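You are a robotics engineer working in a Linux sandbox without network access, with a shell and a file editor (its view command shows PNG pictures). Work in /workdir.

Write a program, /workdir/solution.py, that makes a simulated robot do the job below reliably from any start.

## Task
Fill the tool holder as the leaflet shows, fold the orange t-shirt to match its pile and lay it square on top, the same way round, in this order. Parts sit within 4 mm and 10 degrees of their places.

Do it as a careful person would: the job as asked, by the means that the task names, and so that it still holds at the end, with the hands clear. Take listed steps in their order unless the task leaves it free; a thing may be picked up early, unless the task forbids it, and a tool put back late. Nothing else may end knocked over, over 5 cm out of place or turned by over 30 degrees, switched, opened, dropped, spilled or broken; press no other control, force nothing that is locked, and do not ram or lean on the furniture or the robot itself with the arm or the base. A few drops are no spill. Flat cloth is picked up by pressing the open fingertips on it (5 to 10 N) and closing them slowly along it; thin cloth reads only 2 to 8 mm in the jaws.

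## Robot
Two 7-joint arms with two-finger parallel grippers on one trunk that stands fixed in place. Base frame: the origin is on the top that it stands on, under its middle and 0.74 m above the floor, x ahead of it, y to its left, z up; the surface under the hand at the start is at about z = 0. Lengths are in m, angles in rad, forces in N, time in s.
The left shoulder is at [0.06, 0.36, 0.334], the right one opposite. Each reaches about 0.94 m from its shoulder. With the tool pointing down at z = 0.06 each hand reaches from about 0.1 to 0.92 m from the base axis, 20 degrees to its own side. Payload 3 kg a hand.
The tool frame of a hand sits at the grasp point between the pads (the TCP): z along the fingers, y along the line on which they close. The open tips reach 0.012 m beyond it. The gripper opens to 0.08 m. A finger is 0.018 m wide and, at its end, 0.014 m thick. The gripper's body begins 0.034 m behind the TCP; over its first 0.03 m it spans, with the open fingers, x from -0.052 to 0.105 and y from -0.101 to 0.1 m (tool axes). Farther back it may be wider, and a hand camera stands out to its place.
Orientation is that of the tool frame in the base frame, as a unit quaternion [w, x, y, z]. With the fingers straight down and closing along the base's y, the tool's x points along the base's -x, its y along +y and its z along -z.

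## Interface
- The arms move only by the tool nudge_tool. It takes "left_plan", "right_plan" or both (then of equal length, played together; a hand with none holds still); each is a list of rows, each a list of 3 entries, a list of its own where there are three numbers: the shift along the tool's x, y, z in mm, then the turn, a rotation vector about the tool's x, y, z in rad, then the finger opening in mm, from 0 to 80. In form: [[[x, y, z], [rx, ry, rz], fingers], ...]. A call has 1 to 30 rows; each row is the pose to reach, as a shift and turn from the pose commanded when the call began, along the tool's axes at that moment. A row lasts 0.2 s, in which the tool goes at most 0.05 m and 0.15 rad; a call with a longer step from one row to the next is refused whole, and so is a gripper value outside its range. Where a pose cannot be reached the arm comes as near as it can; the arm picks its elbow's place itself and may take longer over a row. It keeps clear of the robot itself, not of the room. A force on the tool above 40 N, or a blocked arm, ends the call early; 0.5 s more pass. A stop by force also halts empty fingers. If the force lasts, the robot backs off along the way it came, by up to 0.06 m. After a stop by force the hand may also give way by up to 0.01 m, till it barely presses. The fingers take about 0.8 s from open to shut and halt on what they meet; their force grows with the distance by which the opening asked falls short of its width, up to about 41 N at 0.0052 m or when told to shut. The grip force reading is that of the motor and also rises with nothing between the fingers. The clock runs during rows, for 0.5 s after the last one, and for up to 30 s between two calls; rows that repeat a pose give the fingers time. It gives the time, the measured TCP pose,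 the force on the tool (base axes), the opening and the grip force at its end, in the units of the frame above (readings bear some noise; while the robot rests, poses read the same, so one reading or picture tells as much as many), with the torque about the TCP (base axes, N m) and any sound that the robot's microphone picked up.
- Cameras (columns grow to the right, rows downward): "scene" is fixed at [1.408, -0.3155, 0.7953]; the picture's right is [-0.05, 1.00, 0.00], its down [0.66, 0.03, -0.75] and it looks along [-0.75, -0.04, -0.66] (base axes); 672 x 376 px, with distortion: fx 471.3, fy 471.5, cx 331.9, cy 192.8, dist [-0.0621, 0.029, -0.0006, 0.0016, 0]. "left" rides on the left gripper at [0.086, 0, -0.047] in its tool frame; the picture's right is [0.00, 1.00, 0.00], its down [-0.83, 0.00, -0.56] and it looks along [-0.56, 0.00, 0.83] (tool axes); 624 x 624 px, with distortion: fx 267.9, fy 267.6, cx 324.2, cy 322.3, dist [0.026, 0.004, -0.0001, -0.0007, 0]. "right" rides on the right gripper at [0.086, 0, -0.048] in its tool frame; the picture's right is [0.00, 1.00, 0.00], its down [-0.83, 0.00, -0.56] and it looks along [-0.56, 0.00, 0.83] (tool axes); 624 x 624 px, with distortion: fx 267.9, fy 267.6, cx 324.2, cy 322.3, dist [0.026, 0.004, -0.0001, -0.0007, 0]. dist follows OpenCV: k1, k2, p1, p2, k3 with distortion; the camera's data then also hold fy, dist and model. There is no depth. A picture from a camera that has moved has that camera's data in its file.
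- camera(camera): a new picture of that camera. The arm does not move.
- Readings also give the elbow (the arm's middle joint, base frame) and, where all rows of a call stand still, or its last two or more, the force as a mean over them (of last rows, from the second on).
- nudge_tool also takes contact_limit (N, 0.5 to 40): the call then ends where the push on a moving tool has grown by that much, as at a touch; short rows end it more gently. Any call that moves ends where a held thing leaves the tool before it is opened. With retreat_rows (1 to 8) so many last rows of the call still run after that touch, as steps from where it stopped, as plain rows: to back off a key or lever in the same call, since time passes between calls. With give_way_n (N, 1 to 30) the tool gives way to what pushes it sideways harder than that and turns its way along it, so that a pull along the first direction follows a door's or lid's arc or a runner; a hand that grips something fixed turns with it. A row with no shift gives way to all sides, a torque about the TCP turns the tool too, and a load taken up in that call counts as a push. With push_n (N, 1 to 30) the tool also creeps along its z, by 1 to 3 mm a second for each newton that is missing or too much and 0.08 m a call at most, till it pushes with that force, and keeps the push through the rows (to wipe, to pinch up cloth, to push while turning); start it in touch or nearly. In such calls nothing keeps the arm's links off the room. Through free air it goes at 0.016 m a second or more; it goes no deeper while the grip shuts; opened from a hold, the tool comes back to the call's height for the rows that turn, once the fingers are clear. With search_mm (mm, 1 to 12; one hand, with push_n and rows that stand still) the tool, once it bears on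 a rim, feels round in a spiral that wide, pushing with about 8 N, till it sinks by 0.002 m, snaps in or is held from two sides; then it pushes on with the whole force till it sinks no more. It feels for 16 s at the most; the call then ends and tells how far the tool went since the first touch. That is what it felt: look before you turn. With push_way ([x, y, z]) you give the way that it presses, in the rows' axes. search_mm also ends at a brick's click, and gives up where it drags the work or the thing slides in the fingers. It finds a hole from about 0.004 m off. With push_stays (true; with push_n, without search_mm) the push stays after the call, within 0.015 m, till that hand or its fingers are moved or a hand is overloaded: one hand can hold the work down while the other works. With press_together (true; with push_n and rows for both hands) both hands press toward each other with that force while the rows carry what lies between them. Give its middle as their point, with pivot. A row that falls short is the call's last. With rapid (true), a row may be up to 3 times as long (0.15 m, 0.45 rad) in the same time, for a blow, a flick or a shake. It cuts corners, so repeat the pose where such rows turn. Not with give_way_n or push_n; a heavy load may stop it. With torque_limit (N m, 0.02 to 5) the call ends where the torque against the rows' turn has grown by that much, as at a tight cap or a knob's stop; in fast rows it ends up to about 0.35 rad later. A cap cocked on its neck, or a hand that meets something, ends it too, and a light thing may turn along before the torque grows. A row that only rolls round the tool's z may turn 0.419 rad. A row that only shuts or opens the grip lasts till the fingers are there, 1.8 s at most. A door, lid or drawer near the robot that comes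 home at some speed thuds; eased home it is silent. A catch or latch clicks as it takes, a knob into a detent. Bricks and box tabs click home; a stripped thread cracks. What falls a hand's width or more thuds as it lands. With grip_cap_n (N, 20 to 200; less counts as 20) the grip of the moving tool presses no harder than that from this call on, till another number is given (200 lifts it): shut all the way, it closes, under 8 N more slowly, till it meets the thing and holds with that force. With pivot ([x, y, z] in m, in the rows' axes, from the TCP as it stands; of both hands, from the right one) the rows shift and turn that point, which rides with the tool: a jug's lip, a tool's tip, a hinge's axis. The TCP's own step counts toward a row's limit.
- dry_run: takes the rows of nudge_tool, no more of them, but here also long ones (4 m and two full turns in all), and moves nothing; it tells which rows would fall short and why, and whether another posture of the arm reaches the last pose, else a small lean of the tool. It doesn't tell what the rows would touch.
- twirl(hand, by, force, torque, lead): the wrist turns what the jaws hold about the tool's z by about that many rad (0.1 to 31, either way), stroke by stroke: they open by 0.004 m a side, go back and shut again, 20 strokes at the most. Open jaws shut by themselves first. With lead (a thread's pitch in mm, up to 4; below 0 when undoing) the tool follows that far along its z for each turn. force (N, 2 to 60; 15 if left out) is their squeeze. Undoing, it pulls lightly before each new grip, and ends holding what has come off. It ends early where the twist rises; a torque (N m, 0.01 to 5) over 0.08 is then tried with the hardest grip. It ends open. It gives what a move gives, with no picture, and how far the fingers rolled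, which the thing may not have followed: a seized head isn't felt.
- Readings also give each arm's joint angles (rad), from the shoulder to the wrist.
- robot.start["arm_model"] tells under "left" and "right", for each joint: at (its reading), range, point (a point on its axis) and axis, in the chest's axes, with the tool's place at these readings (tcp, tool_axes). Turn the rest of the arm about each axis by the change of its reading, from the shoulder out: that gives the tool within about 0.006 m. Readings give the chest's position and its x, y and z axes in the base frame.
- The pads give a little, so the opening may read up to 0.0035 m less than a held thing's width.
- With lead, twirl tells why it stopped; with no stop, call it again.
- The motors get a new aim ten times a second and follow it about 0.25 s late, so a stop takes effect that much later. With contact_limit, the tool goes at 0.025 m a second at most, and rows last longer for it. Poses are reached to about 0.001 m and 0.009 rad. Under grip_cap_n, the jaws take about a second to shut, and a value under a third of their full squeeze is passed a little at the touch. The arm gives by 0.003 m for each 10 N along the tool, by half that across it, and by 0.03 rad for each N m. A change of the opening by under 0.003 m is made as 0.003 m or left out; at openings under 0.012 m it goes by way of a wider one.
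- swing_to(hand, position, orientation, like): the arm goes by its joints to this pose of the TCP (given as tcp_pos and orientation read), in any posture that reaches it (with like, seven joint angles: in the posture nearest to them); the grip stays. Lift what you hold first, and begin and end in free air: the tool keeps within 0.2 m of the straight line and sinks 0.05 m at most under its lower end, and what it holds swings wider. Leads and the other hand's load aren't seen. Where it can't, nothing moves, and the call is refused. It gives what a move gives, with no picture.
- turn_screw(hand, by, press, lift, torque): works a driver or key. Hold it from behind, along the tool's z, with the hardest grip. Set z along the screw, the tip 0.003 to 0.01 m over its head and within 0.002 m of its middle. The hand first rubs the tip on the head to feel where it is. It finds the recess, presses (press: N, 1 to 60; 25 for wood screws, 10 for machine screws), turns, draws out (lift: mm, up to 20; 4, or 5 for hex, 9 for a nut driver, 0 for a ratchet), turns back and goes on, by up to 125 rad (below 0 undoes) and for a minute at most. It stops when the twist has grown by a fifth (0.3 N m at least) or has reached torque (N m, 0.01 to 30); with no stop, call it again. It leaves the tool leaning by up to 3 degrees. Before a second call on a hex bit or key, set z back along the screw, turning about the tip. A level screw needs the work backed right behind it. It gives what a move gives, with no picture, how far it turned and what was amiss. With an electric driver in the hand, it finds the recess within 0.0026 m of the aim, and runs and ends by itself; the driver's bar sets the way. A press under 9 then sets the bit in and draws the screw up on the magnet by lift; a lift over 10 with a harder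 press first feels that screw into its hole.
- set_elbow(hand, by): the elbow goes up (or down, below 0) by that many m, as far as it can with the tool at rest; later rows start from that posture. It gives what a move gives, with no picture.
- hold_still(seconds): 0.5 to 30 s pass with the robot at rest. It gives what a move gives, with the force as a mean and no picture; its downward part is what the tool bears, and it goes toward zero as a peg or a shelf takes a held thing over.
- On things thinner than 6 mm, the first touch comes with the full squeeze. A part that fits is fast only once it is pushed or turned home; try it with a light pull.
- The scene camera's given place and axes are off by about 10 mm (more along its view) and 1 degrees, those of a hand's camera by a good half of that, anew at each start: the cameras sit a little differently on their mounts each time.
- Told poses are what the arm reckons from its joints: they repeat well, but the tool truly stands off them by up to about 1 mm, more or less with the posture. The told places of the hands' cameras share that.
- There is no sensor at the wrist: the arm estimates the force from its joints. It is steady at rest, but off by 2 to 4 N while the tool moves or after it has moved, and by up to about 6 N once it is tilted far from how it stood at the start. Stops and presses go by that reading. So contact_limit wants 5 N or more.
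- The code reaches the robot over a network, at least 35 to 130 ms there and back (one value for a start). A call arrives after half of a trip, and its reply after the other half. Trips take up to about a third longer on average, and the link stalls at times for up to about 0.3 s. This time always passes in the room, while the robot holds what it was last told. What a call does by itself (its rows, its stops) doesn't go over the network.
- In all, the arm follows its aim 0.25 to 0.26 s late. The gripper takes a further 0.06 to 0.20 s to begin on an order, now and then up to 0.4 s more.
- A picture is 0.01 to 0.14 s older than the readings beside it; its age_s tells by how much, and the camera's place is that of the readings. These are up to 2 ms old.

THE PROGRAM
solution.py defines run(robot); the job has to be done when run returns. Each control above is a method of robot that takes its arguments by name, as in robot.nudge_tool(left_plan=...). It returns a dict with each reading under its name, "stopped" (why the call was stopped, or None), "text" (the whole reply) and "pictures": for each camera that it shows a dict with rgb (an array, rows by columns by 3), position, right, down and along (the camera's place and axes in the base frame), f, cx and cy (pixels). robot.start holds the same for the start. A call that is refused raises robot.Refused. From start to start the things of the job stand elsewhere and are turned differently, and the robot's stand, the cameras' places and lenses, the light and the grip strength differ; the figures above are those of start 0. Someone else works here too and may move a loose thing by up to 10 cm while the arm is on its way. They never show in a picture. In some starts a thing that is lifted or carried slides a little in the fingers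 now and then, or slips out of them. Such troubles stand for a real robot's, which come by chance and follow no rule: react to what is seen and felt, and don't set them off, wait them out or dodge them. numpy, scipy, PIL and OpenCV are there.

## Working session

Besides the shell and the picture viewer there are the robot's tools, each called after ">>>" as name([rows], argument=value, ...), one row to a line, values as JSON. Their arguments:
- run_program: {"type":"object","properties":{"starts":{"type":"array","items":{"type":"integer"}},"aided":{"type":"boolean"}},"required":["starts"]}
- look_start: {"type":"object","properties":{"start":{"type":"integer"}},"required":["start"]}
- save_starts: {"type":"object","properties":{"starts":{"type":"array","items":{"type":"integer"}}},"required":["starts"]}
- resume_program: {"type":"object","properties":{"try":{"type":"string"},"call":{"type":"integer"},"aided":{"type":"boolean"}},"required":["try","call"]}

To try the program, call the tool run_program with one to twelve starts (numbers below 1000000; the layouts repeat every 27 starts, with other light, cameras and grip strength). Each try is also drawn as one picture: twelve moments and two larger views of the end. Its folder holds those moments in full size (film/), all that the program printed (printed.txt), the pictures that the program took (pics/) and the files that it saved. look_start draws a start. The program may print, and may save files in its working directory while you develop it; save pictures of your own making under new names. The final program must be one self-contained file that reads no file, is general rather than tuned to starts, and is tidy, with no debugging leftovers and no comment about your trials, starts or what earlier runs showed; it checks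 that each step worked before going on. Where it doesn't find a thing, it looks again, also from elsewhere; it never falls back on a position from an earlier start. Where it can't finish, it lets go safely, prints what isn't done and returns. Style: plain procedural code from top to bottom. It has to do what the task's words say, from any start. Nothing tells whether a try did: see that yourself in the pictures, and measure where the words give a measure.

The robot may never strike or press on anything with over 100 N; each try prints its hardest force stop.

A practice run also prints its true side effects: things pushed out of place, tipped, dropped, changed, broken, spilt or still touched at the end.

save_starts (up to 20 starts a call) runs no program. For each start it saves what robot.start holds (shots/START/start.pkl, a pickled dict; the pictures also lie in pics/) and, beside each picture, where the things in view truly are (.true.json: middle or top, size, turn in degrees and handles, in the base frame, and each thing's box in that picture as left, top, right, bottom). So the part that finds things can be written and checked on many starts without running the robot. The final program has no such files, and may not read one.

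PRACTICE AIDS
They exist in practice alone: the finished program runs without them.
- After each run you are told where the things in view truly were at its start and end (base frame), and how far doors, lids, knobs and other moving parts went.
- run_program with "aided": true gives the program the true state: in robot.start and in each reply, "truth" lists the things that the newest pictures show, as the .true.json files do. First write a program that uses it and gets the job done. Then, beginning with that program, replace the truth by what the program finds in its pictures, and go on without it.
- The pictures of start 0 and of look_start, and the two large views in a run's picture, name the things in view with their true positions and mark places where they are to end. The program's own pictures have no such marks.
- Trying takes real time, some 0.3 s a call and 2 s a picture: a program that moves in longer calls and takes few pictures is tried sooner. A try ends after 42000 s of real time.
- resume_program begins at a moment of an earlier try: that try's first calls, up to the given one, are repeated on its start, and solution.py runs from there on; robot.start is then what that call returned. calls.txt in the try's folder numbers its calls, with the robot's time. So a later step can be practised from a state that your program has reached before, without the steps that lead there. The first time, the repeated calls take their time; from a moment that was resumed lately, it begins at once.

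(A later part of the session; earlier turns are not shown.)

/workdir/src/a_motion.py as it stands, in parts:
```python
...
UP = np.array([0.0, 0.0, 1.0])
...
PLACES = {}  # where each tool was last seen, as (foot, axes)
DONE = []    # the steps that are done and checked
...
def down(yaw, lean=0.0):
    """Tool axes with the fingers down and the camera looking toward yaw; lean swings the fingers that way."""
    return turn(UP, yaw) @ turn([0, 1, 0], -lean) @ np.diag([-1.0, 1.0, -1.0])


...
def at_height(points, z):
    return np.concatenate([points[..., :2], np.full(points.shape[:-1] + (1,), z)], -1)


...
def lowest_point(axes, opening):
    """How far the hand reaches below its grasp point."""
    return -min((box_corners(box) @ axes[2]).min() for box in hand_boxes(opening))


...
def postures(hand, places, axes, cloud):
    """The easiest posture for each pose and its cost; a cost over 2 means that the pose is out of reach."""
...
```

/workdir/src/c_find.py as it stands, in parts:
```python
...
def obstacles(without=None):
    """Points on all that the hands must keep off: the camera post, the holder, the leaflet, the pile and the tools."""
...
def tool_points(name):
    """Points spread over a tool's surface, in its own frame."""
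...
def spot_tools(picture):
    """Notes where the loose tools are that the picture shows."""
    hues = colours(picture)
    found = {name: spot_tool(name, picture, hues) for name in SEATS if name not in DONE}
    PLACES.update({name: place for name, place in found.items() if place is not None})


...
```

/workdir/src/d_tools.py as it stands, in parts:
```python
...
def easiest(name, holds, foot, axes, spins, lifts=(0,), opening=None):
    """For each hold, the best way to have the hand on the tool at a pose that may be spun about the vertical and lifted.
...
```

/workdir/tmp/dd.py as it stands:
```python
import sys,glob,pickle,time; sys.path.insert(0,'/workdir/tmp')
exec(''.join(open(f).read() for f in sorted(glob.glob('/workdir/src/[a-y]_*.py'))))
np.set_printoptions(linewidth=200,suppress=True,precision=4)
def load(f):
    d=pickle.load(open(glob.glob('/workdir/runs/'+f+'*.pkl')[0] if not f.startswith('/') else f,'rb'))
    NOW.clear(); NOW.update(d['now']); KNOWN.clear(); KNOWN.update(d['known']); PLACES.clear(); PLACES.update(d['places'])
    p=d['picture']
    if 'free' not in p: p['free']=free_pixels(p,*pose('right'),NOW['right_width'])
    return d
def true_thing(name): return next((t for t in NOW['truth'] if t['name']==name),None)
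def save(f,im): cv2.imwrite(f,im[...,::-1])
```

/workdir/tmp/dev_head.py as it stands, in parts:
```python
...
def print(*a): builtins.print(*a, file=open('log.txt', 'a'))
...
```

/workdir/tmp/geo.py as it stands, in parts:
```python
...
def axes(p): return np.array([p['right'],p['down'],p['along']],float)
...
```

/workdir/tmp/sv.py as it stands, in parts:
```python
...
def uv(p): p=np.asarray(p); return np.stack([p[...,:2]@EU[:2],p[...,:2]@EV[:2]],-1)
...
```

View /workdir/tmp/o2.png

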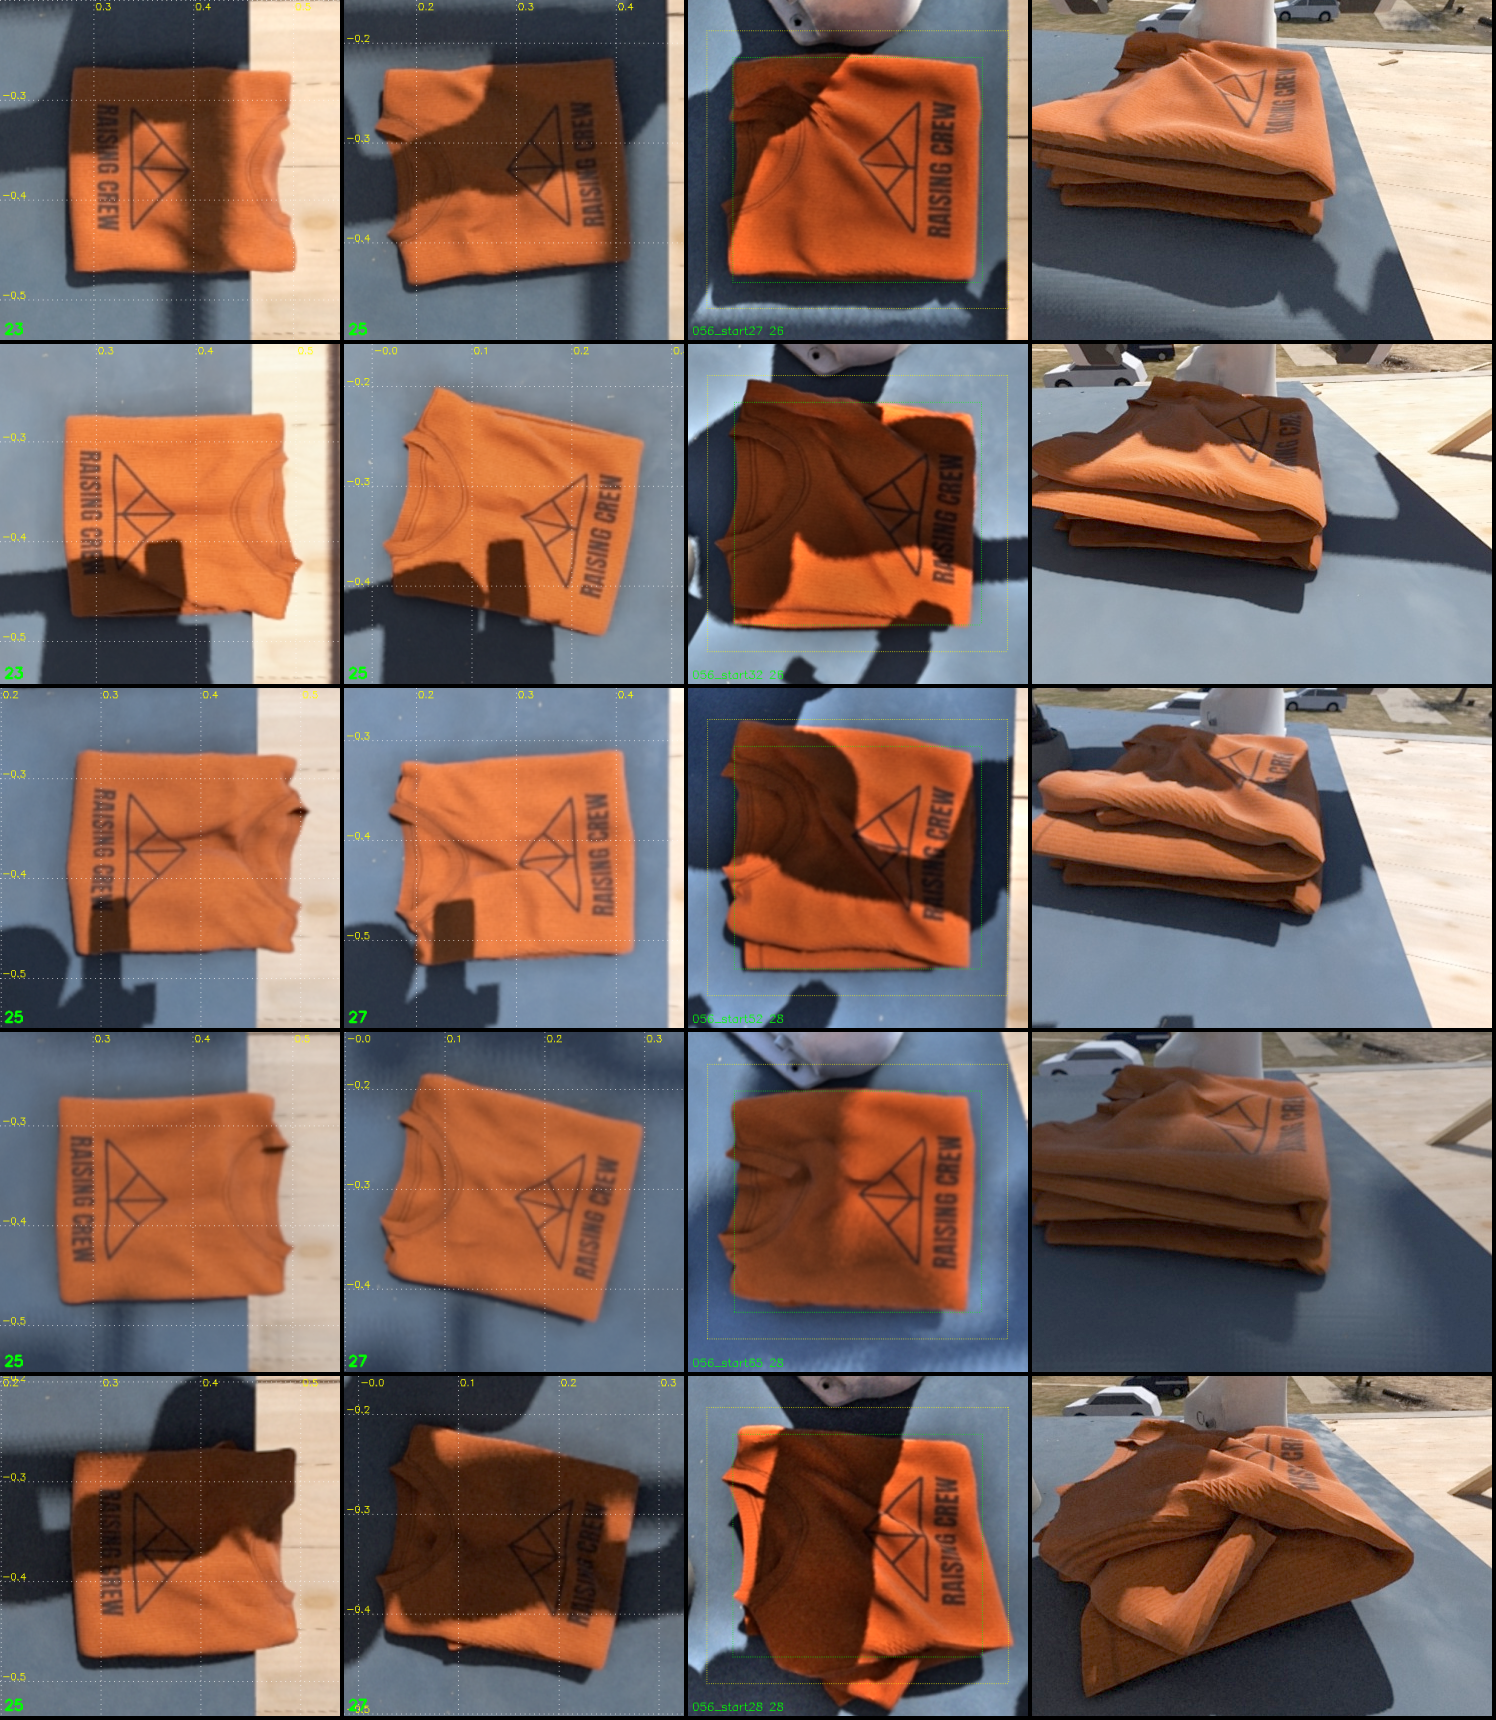

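View /workdir/tmp/o.png

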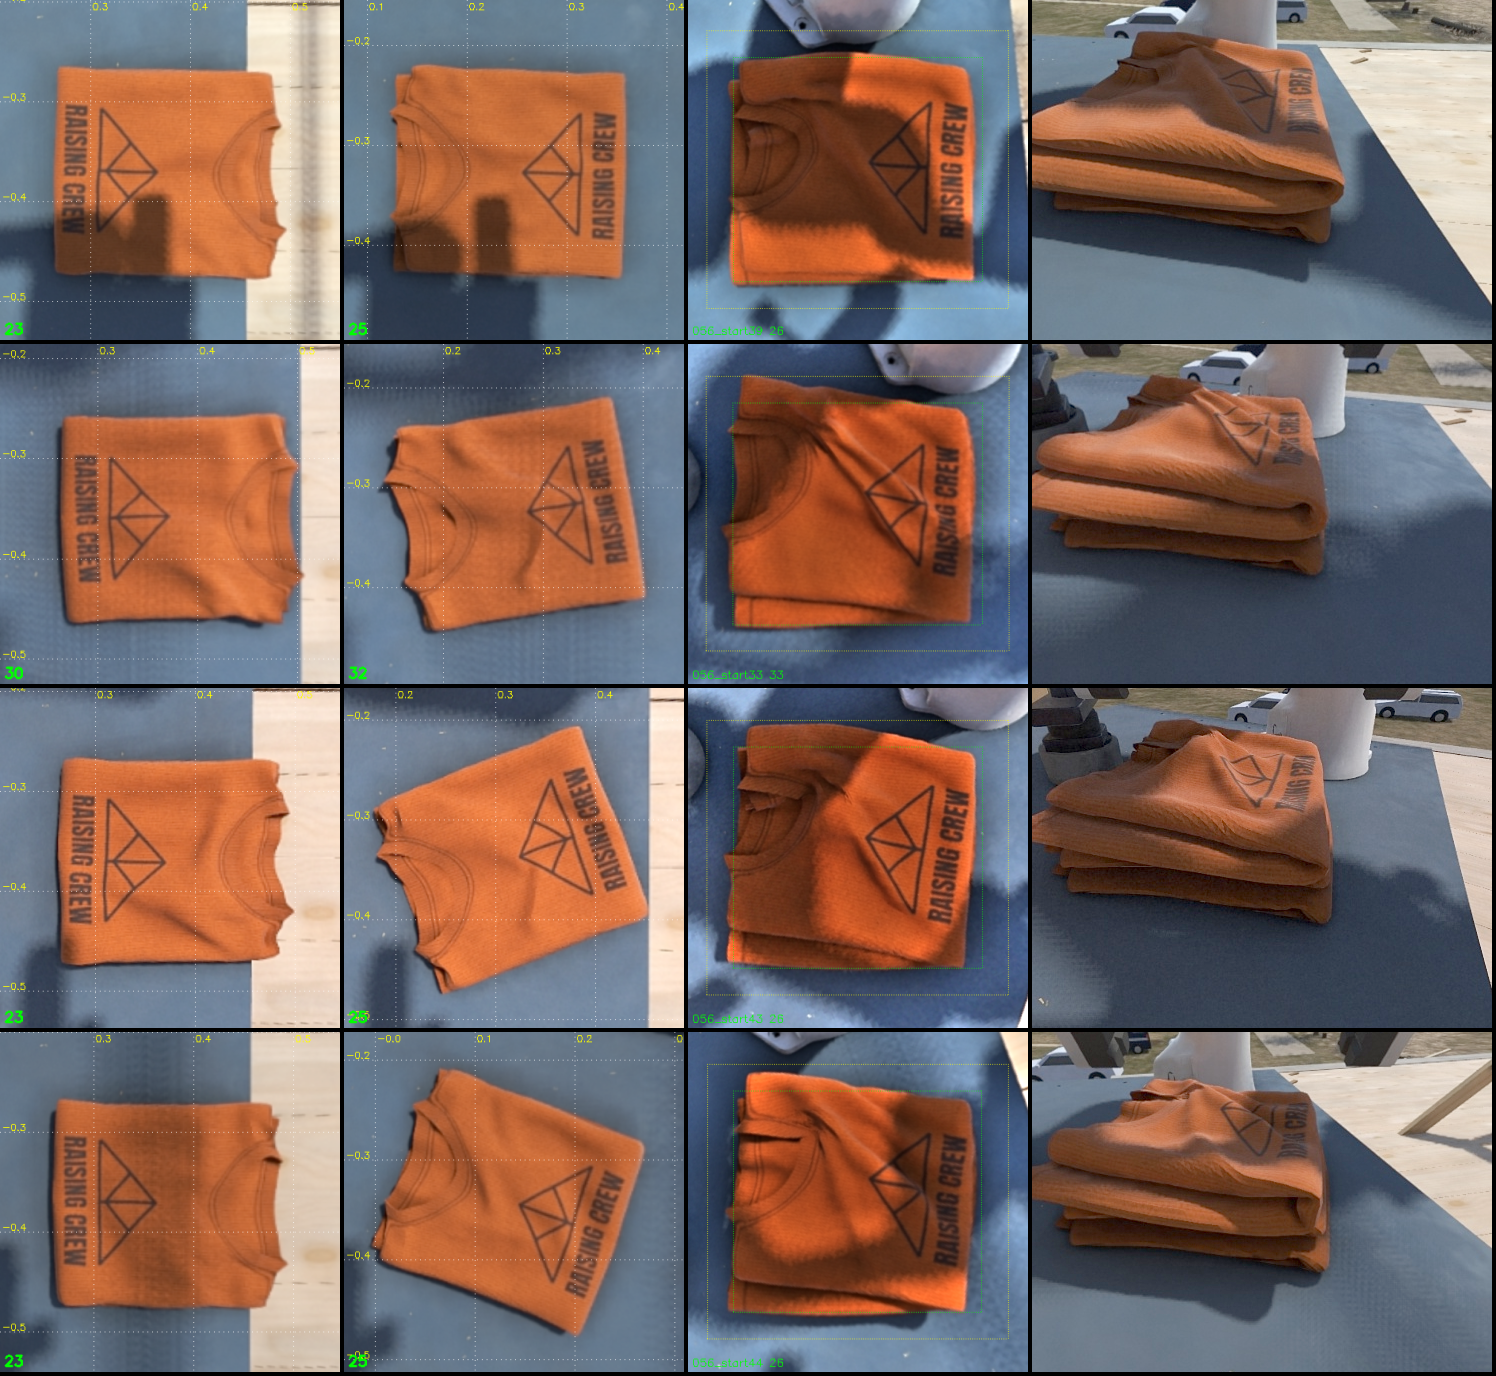

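```bash
cd /workdir; grep -H "left the tool\|aside\|drag" runs/054_*/log.txt runs/056_*/log.txt | cut -c1-130; for r in runs/054_* runs/056_*; do echo $(basename $r) $(grep pinched $r/log.txt | sed -E 's/.* w([0-9.]+) \| r .* F\[[^,]*,[^,]*, ([^]]*)\] w([0-9.]+)/\1,\3(\2)/') ; done; grep -H slid runs/056_*/log.txt | sed -E 's/\| l .*\| r/ /' | cut -c1-120; grep -H -B3 -A3 "limit at 40" runs/056_*/log.txt | cut -c1-220
```

```text
runs/054_start38/log.txt:   stop 133.8 nudge_tool {} stopped in row 4 (right hand): the held thing left the tool; the commanded  [
runs/054_start38/log.txt:   stop 229.4 nudge_tool {} stopped in row 4 (right hand): the held thing left the tool; the commanded  [
runs/056_start28/log.txt:  aside
runs/056_start33/log.txt:   stop 55.0 swing_to {} stopped (right hand): the held thing left the tool; the commanded pose is now th
runs/056_start33/log.txt:  aside
runs/056_start33/log.txt:  aside
runs/056_start49/log.txt:  aside
runs/056_start49/log.txt:   stop 221.9 nudge_tool {} stopped in row 4 (right hand): the held thing left the tool; the commanded po
runs/056_start49/log.txt:  drag [-0.017 -0.042  0.   ]
runs/056_start65/log.txt:  aside
054_start31 0.004,0.0025(6.7) 0.0029,0.0025(4.9) 0.004,0.0054(3.6) 0.0101,0.0086(4.1)
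054_start36 0.003,0.0019(5.8) 0.0026,0.0022(4.0) 0.0207,0.0215(3.8) 0.003,0.0063(13.4) 0.0078,0.0085(5.2)
054_start38 0.0037,0.0019(15.9) 0.0366,0.037(-0.7) 0.0033,0.0037(7.6) 0.0048,0.0063(7.1) 0.0074,0.0085(5.0)
054_start45 0.0033,0.0022(3.5) 0.0031,0.0024(4.3) 0.004,0.0046(8.5) 0.0095,0.0079(6.3)
056_start27 0.0173,0.0198(-0.7) 0.0045,0.0035(4.3) 0.0051,0.0029(3.1) 0.0026,0.0038(14.4) 0.008,0.0086(2.7)
056_start28 0.0043,0.0025(5.7) 0.0037,0.0022(3.2) 0.004,0.004(8.9) 0.0075,0.0063(4.9)
056_start32 0.0032,0.002(3.9) 0.0044,0.0024(2.4) 0.0024,0.006(8.7) 0.0084,0.0076(2.4)
056_start33 0.0051,0.0025(3.9) 0.0045,0.0025(3.2) 0.0025,0.0065(6.5) 0.0073,0.0079(4.6)
056_start39 0.004,0.0029(4.5) 0.0061,0.0021(2.3) 0.0042,0.0065(7.4) 0.0076,0.0073(5.2)
056_start43 0.0041,0.0026(5.7) 0.0052,0.0033(3.4) 0.0044,0.0059(9.1) 0.0081,0.0092(5.7)
056_start44 0.0038,0.0022(4.1) 0.0032,0.0026(4.5) 0.0045,0.0042(6.7) 0.0077,0.0074(5.4)
056_start49
056_start52 0.0043,0.0026(5.6) 0.0035,0.003(4.3) 0.0051,0.0042(4.9) 0.0082,0.0083(3.9)
056_start65 0.0044,0.0028(3.3) 0.0218,0.028(1.3) 0.0028,0.002(5.7) 0.005,0.006(7.9) 0.0078,0.0088(2.3)
runs/056_start27/log.txt:   slid 386.8   [ 0.365 -0.365  0.017] F[0.3, -5.6, 7.7] w0.08
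runs/056_start27/log.txt:   slid 445.2   [ 0.299 -0.324  0.021] F[0.6, -1.3, 7.8] w0.0797
runs/056_start28/log.txt:   slid 408.0   [ 0.365 -0.362  0.017] F[-1.6, 0.3, 5.9] w0.08
runs/056_start28/log.txt:   slid 468.1   [ 0.158 -0.334  0.024] F[-0.5, -0.1, 4.0] w0.0798
runs/056_start32/log.txt:   slid 407.2   [ 0.365 -0.373  0.017] F[-0.2, -0.4, 2.4] w0.08
runs/056_start32/log.txt:   slid 474.4   [ 0.144 -0.326  0.023] F[0.7, -0.7, 6.4] w0.0796
runs/056_start33/log.txt:   slid 502.7   [ 0.365 -0.358  0.017] F[-0.9, -1.2, 4.5] w0.0798
runs/056_start33/log.txt:   slid 561.9   [ 0.274 -0.328  0.022] F[0.7, -0.3, 3.7] w0.08
runs/056_start39/log.txt:   slid 398.2   [ 0.364 -0.369  0.016] F[-2.3, -2.2, 9.6] w0.08
runs/056_start39/log.txt:   slid 460.9   [ 0.244 -0.324  0.022] F[-1.6, 0.3, 5.9] w0.0792
runs/056_start43/log.txt:   slid 399.0   [ 0.365 -0.371  0.017] F[-1.4, -2.3, 6.5] w0.0799
runs/056_start43/log.txt:   slid 462.8   [ 0.317 -0.342  0.022] F[0.6, 2.7, 7.0] w0.0799
runs/056_start44/log.txt:   slid 382.4   [ 0.363 -0.372  0.017] F[-3.2, -3.9, 7.1] w0.0794
runs/056_start44/log.txt:   slid 442.5   [ 0.136 -0.342  0.023] F[0.2, -0.6, 6.3] w0.08
runs/056_start52/log.txt:   slid 392.3   [ 0.364 -0.377  0.017] F[-0.3, -1.8, 2.3] w0.0798
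runs/056_start52/log.txt:   slid 450.2   [ 0.302 -0.414  0.026] F[-0.1, -0.7, 2.1] w0.0798
runs/056_start65/log.txt:   slid 411.3   [ 0.365 -0.375  0.017] F[0.6, -2.2, 5.7] w0.0796
runs/056_start65/log.txt:   slid 471.1   [ 0.166 -0.309  0.022] F[1.9, -0.7, 7.4] w0.0798
runs/056_start27/log.txt-VAR 0 {'bow': 0.95, 'push': {'push_n': 7}}
runs/056_start27/log.txt-   19 look_down None 309.8 None
runs/056_start27/log.txt-shirt [-0.077 -0.43 ] 7.105427357601002e-15 [-0.   -0.28] [0.498 0.279]
runs/056_start27/log.txt:   stop 322.3 nudge_tool {} stopped in row 13 (left hand): the force on the tool passed its limit at 40 N (the readings are from after the stop); the commanded pose is now the measured one [ 0.15
runs/056_start27/log.txt-   pinched 322.3 | l [ 0.404 -0.262  0.014] F[1.0, 1.8, 2.1] w0.0173 | r [ 0.054 -0.161  0.016] F[2.0, -1.9, -0.7] w0.0198
runs/056_start27/log.txt-   pinched 330.0 | l [ 0.403 -0.276  0.014] F[-1.0, 2.5, 6.3] w0.0045 | r [ 0.055 -0.175  0.016] F[-0.8, -0.8, 4.3] w0.0035
runs/056_start27/log.txt-   over 333.4 | l [ 0.402 -0.378  0.022] F[-0.1, 0.9, 0.3] w0.0045 | r [ 0.053 -0.46   0.021] F[-0.1, -2.8, -1.5] w0.0035
--
runs/056_start65/log.txt-   22 look_down None 367.9 None
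runs/056_start65/log.txt-shirt [-0.076 -0.371] 0.25 [-0.001 -0.277] [0.499 0.108]
runs/056_start65/log.txt-STATE b 367.9
runs/056_start65/log.txt:   stop 380.8 nudge_tool {} stopped in row 12 (right hand): the force on the tool passed its limit at 40 N (the readings are from after the stop); the commanded pose is now the measured one [ 0.4
runs/056_start65/log.txt-   pinched 380.8 | l [ 0.405 -0.537  0.014] F[-2.1, 0.8, 2.6] w0.0218 | r [ 0.058 -0.639  0.016] F[-0.4, -1.1, 1.3] w0.028
runs/056_start65/log.txt-   pinched 388.4 | l [ 0.405 -0.522  0.014] F[0.6, -1.3, 4.6] w0.0028 | r [ 0.058 -0.624  0.016] F[1.2, -2.0, 5.7] w0.002
runs/056_start65/log.txt-   over 391.8 | l [ 0.404 -0.421  0.022] F[-1.6, -0.2, -0.1] w0.0028 | r [ 0.057 -0.34   0.032] F[-0.4, -0.9, 1.5] w0.002
```

```bash
cd /workdir/tmp; cat > t_far.py <<'EOF'
from sv import *
d=load('/workdir/runs/056_start49/14_look_round.pkl'); DONE[:]=d['done']
spot_tools(d['picture']); print({k:(v[0].round(3),v[1][:,2].round(2)) for k,v in PLACES.items()})
name='chalk flask'; foot,axes=PLACES[name]; pts=tool_points(name)@axes.T+foot; top=at_height(pts.mean(0),pts[:,2].max()); print(top,uv(top))
for leans in ([0,-20,-40,-55],[-62,-70,-78]):
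    hands=np.array([down(0,l) for l in leans]); offs=np.array([lowest_point(h,0)*UP for h in hands]); print(offs[:,2])
    print(easiest(name,(offs,hands),top,np.eye(3),range(0,360,15),opening=0)[0])
for l in (-30,-40,-50,-60,-70,-80):
  print(l,[ (r,round(postures('right',np.array([[0.06+r,-0.36,0.04]]),down(180,l)[None],obstacles()[:10])[1][0],1)) for r in (0.86,0.88,0.9,0.92,0.94,0.96)])
for l in (20,30,40,50):
  print(l,[ (r,round(postures('right',np.array([[0.06+r,-0.36,0.04]]),down(0,l)[None],obstacles()[:10])[1][0],1)) for r in (0.86,0.88,0.9,0.92,0.94,0.96)])
save('o.png',d['picture']['rgb'])
EOF
python3 t_far.py
```

```text
{'chalk reel': (array([ 0.905, -0.289,  0.   ]), array([0., 0., 1.])), 'pocket tape': (array([ 0.849, -0.376,  0.   ]), array([0., 0., 1.])), 'white crayon': (array([ 0.774, -0.548,  0.008]), array([0., 0., 1.])), 'black crayon': (array([ 0.741, -0.515,  0.008]), array([0., 0., 1.])), 'plumb bob': (array([ 0.704, -0.477,  0.004]), array([0., 0., 1.])), 'chalk flask': (array([ 0.935, -0.406,  0.018]), array([0.61, 0.8 , 0.  ]))}
[ 0.965  -0.3664  0.036 ] [ 0.4233 -0.9415]
[0.012  0.0144 0.015  0.0185]
[175.8542  78.6716  17.6413  10.3513]
[0.0262 0.0345 0.0421]
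[8.7923 8.7236 4.5774]
-30 [(0.86, np.float64(0.0)), (0.88, np.float64(0.9)), (0.9, np.float64(36.7)), (0.92, np.float64(75.1)), (0.94, np.float64(113.7)), (0.96, np.float64(152.3))]
-40 [(0.86, np.float64(0.0)), (0.88, np.float64(0.0)), (0.9, np.float64(13.5)), (0.92, np.float64(52.7)), (0.94, np.float64(92.0)), (0.96, np.float64(131.3))]
-50 [(0.86, np.float64(0.0)), (0.88, np.float64(0.1)), (0.9, np.float64(6.8)), (0.92, np.float64(45.8)), (0.94, np.float64(85.0)), (0.96, np.float64(124.2))]
-60 [(0.86, np.float64(0.6)), (0.88, np.float64(2.8)), (0.9, np.float64(19.9)), (0.92, np.float64(56.9)), (0.94, np.float64(94.2)), (0.96, np.float64(132.0))]
-70 [(0.86, np.float64(4.0)), (0.88, np.float64(53.1)), (0.9, np.float64(65.8)), (0.92, np.float64(83.8)), (0.94, np.float64(118.2)), (0.96, np.float64(159.4))]
-80 [(0.86, np.float64(3.1)), (0.88, np.float64(3.4)), (0.9, np.float64(67.5)), (0.92, np.float64(158.3)), (0.94, np.float64(266.6)), (0.96, np.float64(522.9))]
20 [(0.86, np.float64(0.9)), (0.88, np.float64(35.6)), (0.9, np.float64(72.7)), (0.92, np.float64(109.9)), (0.94, np.float64(147.3)), (0.96, np.float64(184.8))]
30 [(0.86, np.float64(0.0)), (0.88, np.float64(0.9)), (0.9, np.float64(36.7)), (0.92, np.float64(75.1)), (0.94, np.float64(113.7)), (0.96, np.float64(152.3))]
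40 [(0.86, np.float64(0.0)), (0.88, np.float64(0.0)), (0.9, np.float64(13.5)), (0.92, np.float64(52.7)), (0.94, np.float64(92.0)), (0.96, np.float64(131.3))]
50 [(0.86, np.float64(0.0)), (0.88, np.float64(0.1)), (0.9, np.float64(6.8)), (0.92, np.float64(45.8)), (0.94, np.float64(85.0)), (0.96, np.float64(124.2))]
```

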